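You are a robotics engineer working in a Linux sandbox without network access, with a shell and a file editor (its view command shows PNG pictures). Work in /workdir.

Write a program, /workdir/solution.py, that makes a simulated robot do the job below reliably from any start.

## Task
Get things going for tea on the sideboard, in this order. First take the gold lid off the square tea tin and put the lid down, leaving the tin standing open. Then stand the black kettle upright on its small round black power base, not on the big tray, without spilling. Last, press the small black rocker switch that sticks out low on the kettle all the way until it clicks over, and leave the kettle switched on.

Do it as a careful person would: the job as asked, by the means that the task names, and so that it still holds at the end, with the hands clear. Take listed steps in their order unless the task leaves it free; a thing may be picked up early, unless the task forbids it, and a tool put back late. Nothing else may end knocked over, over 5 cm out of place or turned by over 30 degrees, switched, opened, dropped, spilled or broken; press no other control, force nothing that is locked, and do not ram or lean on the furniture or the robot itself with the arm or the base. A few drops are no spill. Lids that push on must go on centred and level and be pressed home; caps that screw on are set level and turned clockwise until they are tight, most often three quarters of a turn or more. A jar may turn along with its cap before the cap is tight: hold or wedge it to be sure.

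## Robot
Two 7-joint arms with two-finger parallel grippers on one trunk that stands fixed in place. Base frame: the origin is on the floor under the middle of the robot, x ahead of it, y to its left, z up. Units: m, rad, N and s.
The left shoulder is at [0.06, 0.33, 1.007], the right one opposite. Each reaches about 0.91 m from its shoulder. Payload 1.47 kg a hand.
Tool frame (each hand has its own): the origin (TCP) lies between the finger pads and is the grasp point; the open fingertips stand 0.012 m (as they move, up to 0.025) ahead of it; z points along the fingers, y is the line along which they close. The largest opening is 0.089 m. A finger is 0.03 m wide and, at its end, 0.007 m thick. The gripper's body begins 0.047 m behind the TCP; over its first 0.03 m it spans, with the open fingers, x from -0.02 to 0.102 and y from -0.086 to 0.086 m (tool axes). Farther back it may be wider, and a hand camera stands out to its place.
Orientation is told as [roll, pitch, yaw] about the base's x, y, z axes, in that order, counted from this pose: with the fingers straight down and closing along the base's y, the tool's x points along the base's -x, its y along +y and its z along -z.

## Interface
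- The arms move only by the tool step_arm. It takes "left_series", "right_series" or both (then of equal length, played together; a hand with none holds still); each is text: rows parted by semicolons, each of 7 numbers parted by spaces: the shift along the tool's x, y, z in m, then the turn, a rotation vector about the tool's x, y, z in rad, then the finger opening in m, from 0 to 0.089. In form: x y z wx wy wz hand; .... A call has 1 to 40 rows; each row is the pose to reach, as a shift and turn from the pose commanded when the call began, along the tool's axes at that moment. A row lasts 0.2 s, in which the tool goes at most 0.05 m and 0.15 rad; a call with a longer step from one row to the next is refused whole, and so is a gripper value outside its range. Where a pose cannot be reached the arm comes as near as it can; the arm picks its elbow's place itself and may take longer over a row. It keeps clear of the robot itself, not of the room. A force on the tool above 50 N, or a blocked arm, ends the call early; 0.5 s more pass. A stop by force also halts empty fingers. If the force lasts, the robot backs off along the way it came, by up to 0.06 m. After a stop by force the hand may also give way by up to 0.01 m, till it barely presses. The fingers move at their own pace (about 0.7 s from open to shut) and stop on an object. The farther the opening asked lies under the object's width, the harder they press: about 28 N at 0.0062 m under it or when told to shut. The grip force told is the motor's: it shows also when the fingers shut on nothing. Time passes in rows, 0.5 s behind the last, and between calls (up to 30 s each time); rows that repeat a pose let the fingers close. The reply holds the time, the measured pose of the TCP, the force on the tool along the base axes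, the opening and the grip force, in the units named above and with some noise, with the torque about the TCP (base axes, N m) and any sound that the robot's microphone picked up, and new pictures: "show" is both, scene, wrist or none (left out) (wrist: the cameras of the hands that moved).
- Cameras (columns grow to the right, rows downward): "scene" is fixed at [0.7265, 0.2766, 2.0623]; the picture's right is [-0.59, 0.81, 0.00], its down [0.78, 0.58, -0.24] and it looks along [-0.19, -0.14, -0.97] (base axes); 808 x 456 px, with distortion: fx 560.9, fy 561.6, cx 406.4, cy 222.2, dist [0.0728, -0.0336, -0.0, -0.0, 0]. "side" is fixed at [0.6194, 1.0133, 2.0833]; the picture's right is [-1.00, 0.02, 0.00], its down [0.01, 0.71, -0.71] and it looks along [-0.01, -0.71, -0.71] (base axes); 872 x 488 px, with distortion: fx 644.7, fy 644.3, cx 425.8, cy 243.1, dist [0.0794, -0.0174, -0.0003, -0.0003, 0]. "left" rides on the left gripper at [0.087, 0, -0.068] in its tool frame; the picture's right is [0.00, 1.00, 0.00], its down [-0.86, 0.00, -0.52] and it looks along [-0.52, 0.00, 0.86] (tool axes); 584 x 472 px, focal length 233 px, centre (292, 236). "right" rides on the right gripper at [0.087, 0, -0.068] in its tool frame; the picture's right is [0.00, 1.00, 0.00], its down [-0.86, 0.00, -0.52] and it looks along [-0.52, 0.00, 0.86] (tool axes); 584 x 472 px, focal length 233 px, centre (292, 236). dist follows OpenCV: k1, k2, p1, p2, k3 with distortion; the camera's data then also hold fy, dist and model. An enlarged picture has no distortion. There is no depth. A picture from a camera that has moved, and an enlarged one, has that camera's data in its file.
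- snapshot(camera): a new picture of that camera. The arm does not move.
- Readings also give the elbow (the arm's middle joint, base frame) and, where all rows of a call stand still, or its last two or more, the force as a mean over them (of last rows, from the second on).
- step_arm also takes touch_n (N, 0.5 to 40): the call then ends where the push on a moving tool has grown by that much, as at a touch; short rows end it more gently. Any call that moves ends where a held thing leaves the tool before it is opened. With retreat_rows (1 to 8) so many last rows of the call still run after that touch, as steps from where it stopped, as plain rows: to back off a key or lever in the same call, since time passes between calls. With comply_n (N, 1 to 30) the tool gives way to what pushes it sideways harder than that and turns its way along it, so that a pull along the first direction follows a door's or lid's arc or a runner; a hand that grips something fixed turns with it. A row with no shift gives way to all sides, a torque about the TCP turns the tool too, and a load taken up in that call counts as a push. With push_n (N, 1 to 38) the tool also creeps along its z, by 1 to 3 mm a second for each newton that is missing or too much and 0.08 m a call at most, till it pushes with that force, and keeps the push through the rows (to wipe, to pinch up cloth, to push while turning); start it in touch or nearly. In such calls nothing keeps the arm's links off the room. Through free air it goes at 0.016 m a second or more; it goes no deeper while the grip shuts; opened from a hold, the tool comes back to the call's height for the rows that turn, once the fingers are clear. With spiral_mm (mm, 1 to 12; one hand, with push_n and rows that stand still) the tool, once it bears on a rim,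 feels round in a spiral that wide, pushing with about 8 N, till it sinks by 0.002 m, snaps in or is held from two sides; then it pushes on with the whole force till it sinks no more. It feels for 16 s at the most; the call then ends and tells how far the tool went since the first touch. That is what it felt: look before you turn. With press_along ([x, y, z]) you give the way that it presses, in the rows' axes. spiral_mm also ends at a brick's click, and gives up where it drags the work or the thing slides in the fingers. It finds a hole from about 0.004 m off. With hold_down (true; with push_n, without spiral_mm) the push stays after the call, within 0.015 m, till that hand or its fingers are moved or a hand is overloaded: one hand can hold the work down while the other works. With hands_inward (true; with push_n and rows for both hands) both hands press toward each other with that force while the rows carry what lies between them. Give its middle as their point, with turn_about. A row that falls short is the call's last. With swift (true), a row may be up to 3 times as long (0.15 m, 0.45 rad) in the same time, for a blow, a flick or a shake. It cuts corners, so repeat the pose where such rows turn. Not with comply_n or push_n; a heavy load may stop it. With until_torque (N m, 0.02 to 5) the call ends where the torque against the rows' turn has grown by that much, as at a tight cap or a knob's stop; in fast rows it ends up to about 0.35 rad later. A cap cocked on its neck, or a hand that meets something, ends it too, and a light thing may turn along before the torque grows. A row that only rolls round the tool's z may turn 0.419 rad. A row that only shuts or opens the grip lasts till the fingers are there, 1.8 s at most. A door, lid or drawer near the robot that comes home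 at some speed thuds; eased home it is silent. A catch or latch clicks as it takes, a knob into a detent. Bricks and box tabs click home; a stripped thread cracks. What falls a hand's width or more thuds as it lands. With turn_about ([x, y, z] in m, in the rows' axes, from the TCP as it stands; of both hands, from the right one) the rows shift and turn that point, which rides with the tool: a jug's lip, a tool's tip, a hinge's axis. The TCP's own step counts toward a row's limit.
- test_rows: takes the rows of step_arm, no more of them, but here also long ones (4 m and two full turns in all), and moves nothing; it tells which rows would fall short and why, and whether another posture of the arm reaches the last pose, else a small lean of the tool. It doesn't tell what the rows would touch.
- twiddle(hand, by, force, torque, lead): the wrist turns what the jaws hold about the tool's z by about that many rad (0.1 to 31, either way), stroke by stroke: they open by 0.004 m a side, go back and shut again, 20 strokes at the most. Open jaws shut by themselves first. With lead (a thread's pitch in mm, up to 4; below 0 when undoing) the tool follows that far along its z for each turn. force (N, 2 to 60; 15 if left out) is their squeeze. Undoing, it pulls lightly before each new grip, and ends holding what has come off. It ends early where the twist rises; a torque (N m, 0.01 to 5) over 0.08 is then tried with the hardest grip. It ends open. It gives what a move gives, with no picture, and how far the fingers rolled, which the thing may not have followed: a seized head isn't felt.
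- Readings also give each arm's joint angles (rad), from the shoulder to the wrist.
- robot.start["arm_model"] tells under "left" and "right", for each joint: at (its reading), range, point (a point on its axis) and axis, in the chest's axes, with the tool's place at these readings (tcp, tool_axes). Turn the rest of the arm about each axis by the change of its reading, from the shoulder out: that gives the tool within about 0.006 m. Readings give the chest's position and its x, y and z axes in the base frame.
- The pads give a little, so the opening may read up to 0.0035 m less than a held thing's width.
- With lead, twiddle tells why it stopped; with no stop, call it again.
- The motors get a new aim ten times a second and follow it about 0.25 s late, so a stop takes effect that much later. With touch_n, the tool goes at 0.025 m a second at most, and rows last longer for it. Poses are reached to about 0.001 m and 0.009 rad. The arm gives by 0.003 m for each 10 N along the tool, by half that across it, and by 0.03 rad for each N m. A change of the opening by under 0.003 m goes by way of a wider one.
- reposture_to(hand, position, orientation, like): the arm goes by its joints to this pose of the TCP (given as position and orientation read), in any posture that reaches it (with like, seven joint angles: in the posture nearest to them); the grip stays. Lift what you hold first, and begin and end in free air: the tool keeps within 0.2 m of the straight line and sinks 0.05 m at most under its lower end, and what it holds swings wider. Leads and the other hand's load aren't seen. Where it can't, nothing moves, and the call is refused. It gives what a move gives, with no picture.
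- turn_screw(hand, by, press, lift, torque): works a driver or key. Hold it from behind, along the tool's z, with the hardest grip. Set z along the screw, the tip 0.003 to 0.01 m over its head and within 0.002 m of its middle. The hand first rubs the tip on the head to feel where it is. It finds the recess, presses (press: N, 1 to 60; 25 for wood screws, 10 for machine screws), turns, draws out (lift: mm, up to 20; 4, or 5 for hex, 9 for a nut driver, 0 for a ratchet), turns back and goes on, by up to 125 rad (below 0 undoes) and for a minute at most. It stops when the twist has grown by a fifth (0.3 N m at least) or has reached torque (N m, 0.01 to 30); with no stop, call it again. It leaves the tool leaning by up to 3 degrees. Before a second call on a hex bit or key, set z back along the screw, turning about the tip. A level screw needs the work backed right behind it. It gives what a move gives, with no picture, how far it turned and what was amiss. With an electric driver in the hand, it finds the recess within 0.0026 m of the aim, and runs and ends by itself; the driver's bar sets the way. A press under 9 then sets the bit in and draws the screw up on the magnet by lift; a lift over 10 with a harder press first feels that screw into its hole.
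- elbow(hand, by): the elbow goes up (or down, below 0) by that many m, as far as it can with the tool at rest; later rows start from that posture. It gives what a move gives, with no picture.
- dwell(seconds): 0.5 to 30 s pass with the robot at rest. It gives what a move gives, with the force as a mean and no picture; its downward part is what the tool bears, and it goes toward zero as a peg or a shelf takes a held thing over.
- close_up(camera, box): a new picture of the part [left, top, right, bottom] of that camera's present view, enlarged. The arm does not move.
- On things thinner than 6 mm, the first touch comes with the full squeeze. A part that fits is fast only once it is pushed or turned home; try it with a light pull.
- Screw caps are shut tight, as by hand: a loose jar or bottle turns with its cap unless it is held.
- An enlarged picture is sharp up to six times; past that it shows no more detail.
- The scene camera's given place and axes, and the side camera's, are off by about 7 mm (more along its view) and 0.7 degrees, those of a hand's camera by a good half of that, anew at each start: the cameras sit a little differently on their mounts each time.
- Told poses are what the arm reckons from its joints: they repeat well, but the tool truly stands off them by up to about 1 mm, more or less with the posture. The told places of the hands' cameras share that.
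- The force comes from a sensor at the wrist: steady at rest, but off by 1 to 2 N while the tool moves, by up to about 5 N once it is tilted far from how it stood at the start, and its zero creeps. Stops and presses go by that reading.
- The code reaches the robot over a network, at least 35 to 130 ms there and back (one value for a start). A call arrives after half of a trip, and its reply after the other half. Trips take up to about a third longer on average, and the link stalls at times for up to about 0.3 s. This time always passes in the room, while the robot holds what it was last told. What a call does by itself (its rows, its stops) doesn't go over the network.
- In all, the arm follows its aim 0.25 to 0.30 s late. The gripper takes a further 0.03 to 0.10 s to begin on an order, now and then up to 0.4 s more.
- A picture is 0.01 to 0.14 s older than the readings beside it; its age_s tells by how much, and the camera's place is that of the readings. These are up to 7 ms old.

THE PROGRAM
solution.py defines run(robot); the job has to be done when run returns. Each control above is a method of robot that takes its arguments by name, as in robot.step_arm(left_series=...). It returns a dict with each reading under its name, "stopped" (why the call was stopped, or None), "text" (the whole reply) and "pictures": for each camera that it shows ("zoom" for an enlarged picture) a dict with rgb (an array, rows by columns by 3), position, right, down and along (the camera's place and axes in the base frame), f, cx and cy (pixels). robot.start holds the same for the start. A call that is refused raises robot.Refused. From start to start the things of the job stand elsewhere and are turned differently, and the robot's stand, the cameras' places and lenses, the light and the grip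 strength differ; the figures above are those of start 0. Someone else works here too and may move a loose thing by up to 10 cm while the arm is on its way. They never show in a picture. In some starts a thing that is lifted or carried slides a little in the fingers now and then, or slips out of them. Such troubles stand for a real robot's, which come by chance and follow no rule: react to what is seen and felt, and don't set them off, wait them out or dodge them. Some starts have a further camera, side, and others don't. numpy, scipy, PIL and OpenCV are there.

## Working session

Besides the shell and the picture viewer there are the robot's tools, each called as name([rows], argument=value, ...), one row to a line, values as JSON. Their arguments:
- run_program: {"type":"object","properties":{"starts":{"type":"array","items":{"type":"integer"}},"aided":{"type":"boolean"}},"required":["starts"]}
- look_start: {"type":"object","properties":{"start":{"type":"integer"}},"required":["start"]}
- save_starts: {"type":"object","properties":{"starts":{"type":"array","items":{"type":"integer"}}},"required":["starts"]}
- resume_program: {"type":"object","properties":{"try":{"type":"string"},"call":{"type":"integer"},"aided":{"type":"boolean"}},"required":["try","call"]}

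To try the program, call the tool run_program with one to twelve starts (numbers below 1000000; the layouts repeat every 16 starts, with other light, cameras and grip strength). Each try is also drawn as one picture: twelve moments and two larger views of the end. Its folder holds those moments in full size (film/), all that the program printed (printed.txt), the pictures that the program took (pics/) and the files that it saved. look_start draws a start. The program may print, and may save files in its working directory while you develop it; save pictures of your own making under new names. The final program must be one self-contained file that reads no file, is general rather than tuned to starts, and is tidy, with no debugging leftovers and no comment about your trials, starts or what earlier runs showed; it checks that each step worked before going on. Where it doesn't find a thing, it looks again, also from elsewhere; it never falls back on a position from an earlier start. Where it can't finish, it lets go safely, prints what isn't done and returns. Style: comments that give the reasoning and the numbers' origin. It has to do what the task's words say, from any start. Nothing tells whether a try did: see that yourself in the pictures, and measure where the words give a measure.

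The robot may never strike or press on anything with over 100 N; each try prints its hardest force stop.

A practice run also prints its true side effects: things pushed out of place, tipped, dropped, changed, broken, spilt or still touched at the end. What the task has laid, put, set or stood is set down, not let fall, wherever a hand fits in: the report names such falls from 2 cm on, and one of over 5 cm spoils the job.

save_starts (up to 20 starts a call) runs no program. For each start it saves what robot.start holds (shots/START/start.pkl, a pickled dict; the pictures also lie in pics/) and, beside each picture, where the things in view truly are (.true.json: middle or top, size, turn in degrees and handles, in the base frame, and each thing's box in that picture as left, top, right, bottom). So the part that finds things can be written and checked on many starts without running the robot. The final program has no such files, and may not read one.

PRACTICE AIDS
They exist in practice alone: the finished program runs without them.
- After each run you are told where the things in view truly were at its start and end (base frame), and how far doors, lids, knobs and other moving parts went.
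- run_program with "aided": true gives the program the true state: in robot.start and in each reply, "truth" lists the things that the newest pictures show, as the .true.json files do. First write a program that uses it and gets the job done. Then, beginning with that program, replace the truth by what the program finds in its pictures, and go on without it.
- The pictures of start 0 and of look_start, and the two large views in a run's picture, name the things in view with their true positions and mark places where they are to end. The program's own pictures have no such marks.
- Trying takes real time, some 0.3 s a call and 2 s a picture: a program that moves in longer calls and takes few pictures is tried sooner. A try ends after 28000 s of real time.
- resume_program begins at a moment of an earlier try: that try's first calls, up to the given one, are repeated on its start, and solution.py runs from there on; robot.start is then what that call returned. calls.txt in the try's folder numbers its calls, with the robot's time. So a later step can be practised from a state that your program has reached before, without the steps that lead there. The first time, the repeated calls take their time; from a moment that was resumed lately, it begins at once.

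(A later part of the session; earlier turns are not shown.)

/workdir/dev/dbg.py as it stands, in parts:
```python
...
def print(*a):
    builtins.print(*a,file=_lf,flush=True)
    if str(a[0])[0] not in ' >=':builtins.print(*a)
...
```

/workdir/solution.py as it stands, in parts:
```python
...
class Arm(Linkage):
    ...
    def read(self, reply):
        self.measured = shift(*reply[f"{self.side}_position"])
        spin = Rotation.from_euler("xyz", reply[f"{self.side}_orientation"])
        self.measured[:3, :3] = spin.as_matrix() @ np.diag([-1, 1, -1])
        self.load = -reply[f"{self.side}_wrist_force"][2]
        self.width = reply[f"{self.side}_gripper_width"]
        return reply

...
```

View /workdir/dev/ends.jpg

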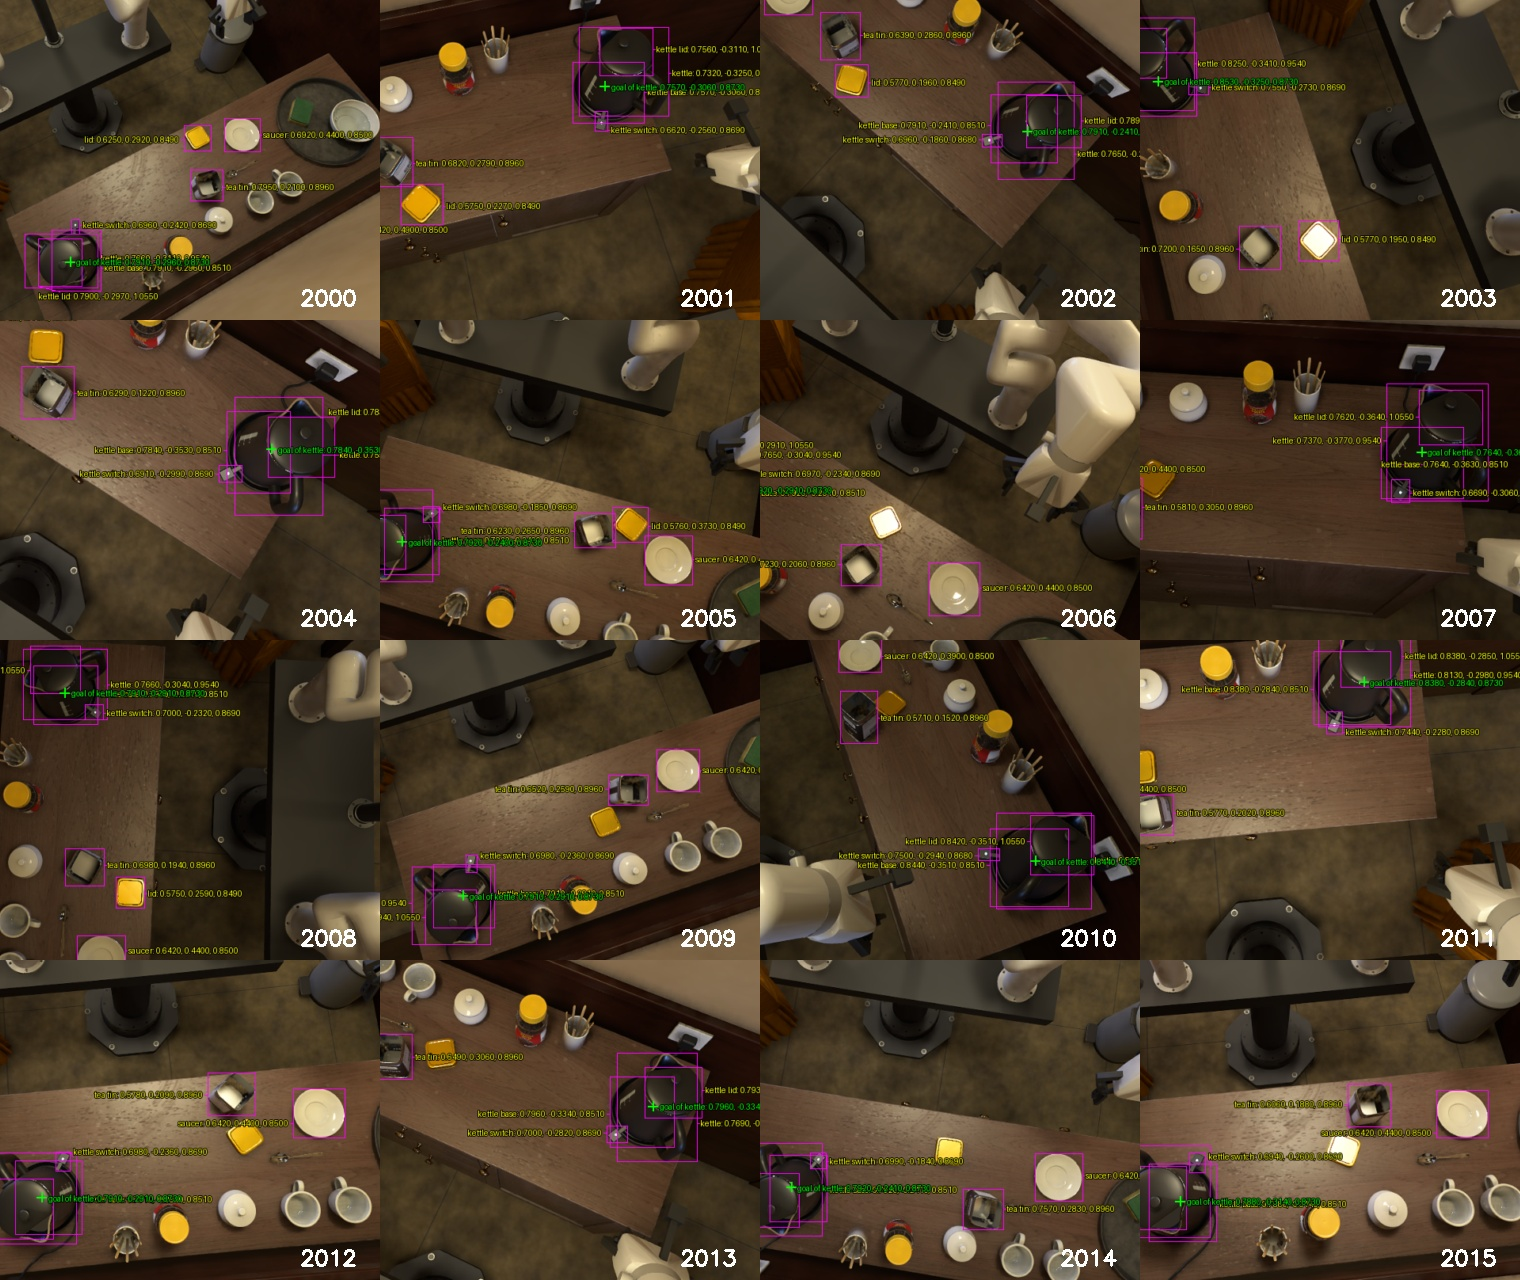

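```bash
cd /workdir && cmp solution.py dev/final_v1.py && cmp solution.py runs/034_start2015/solution.py && python3 -c "import ast;ast.parse(open('solution.py').read());print('ok')" && wc -l solution.py
```

```text
ok
1374 solution.py
```

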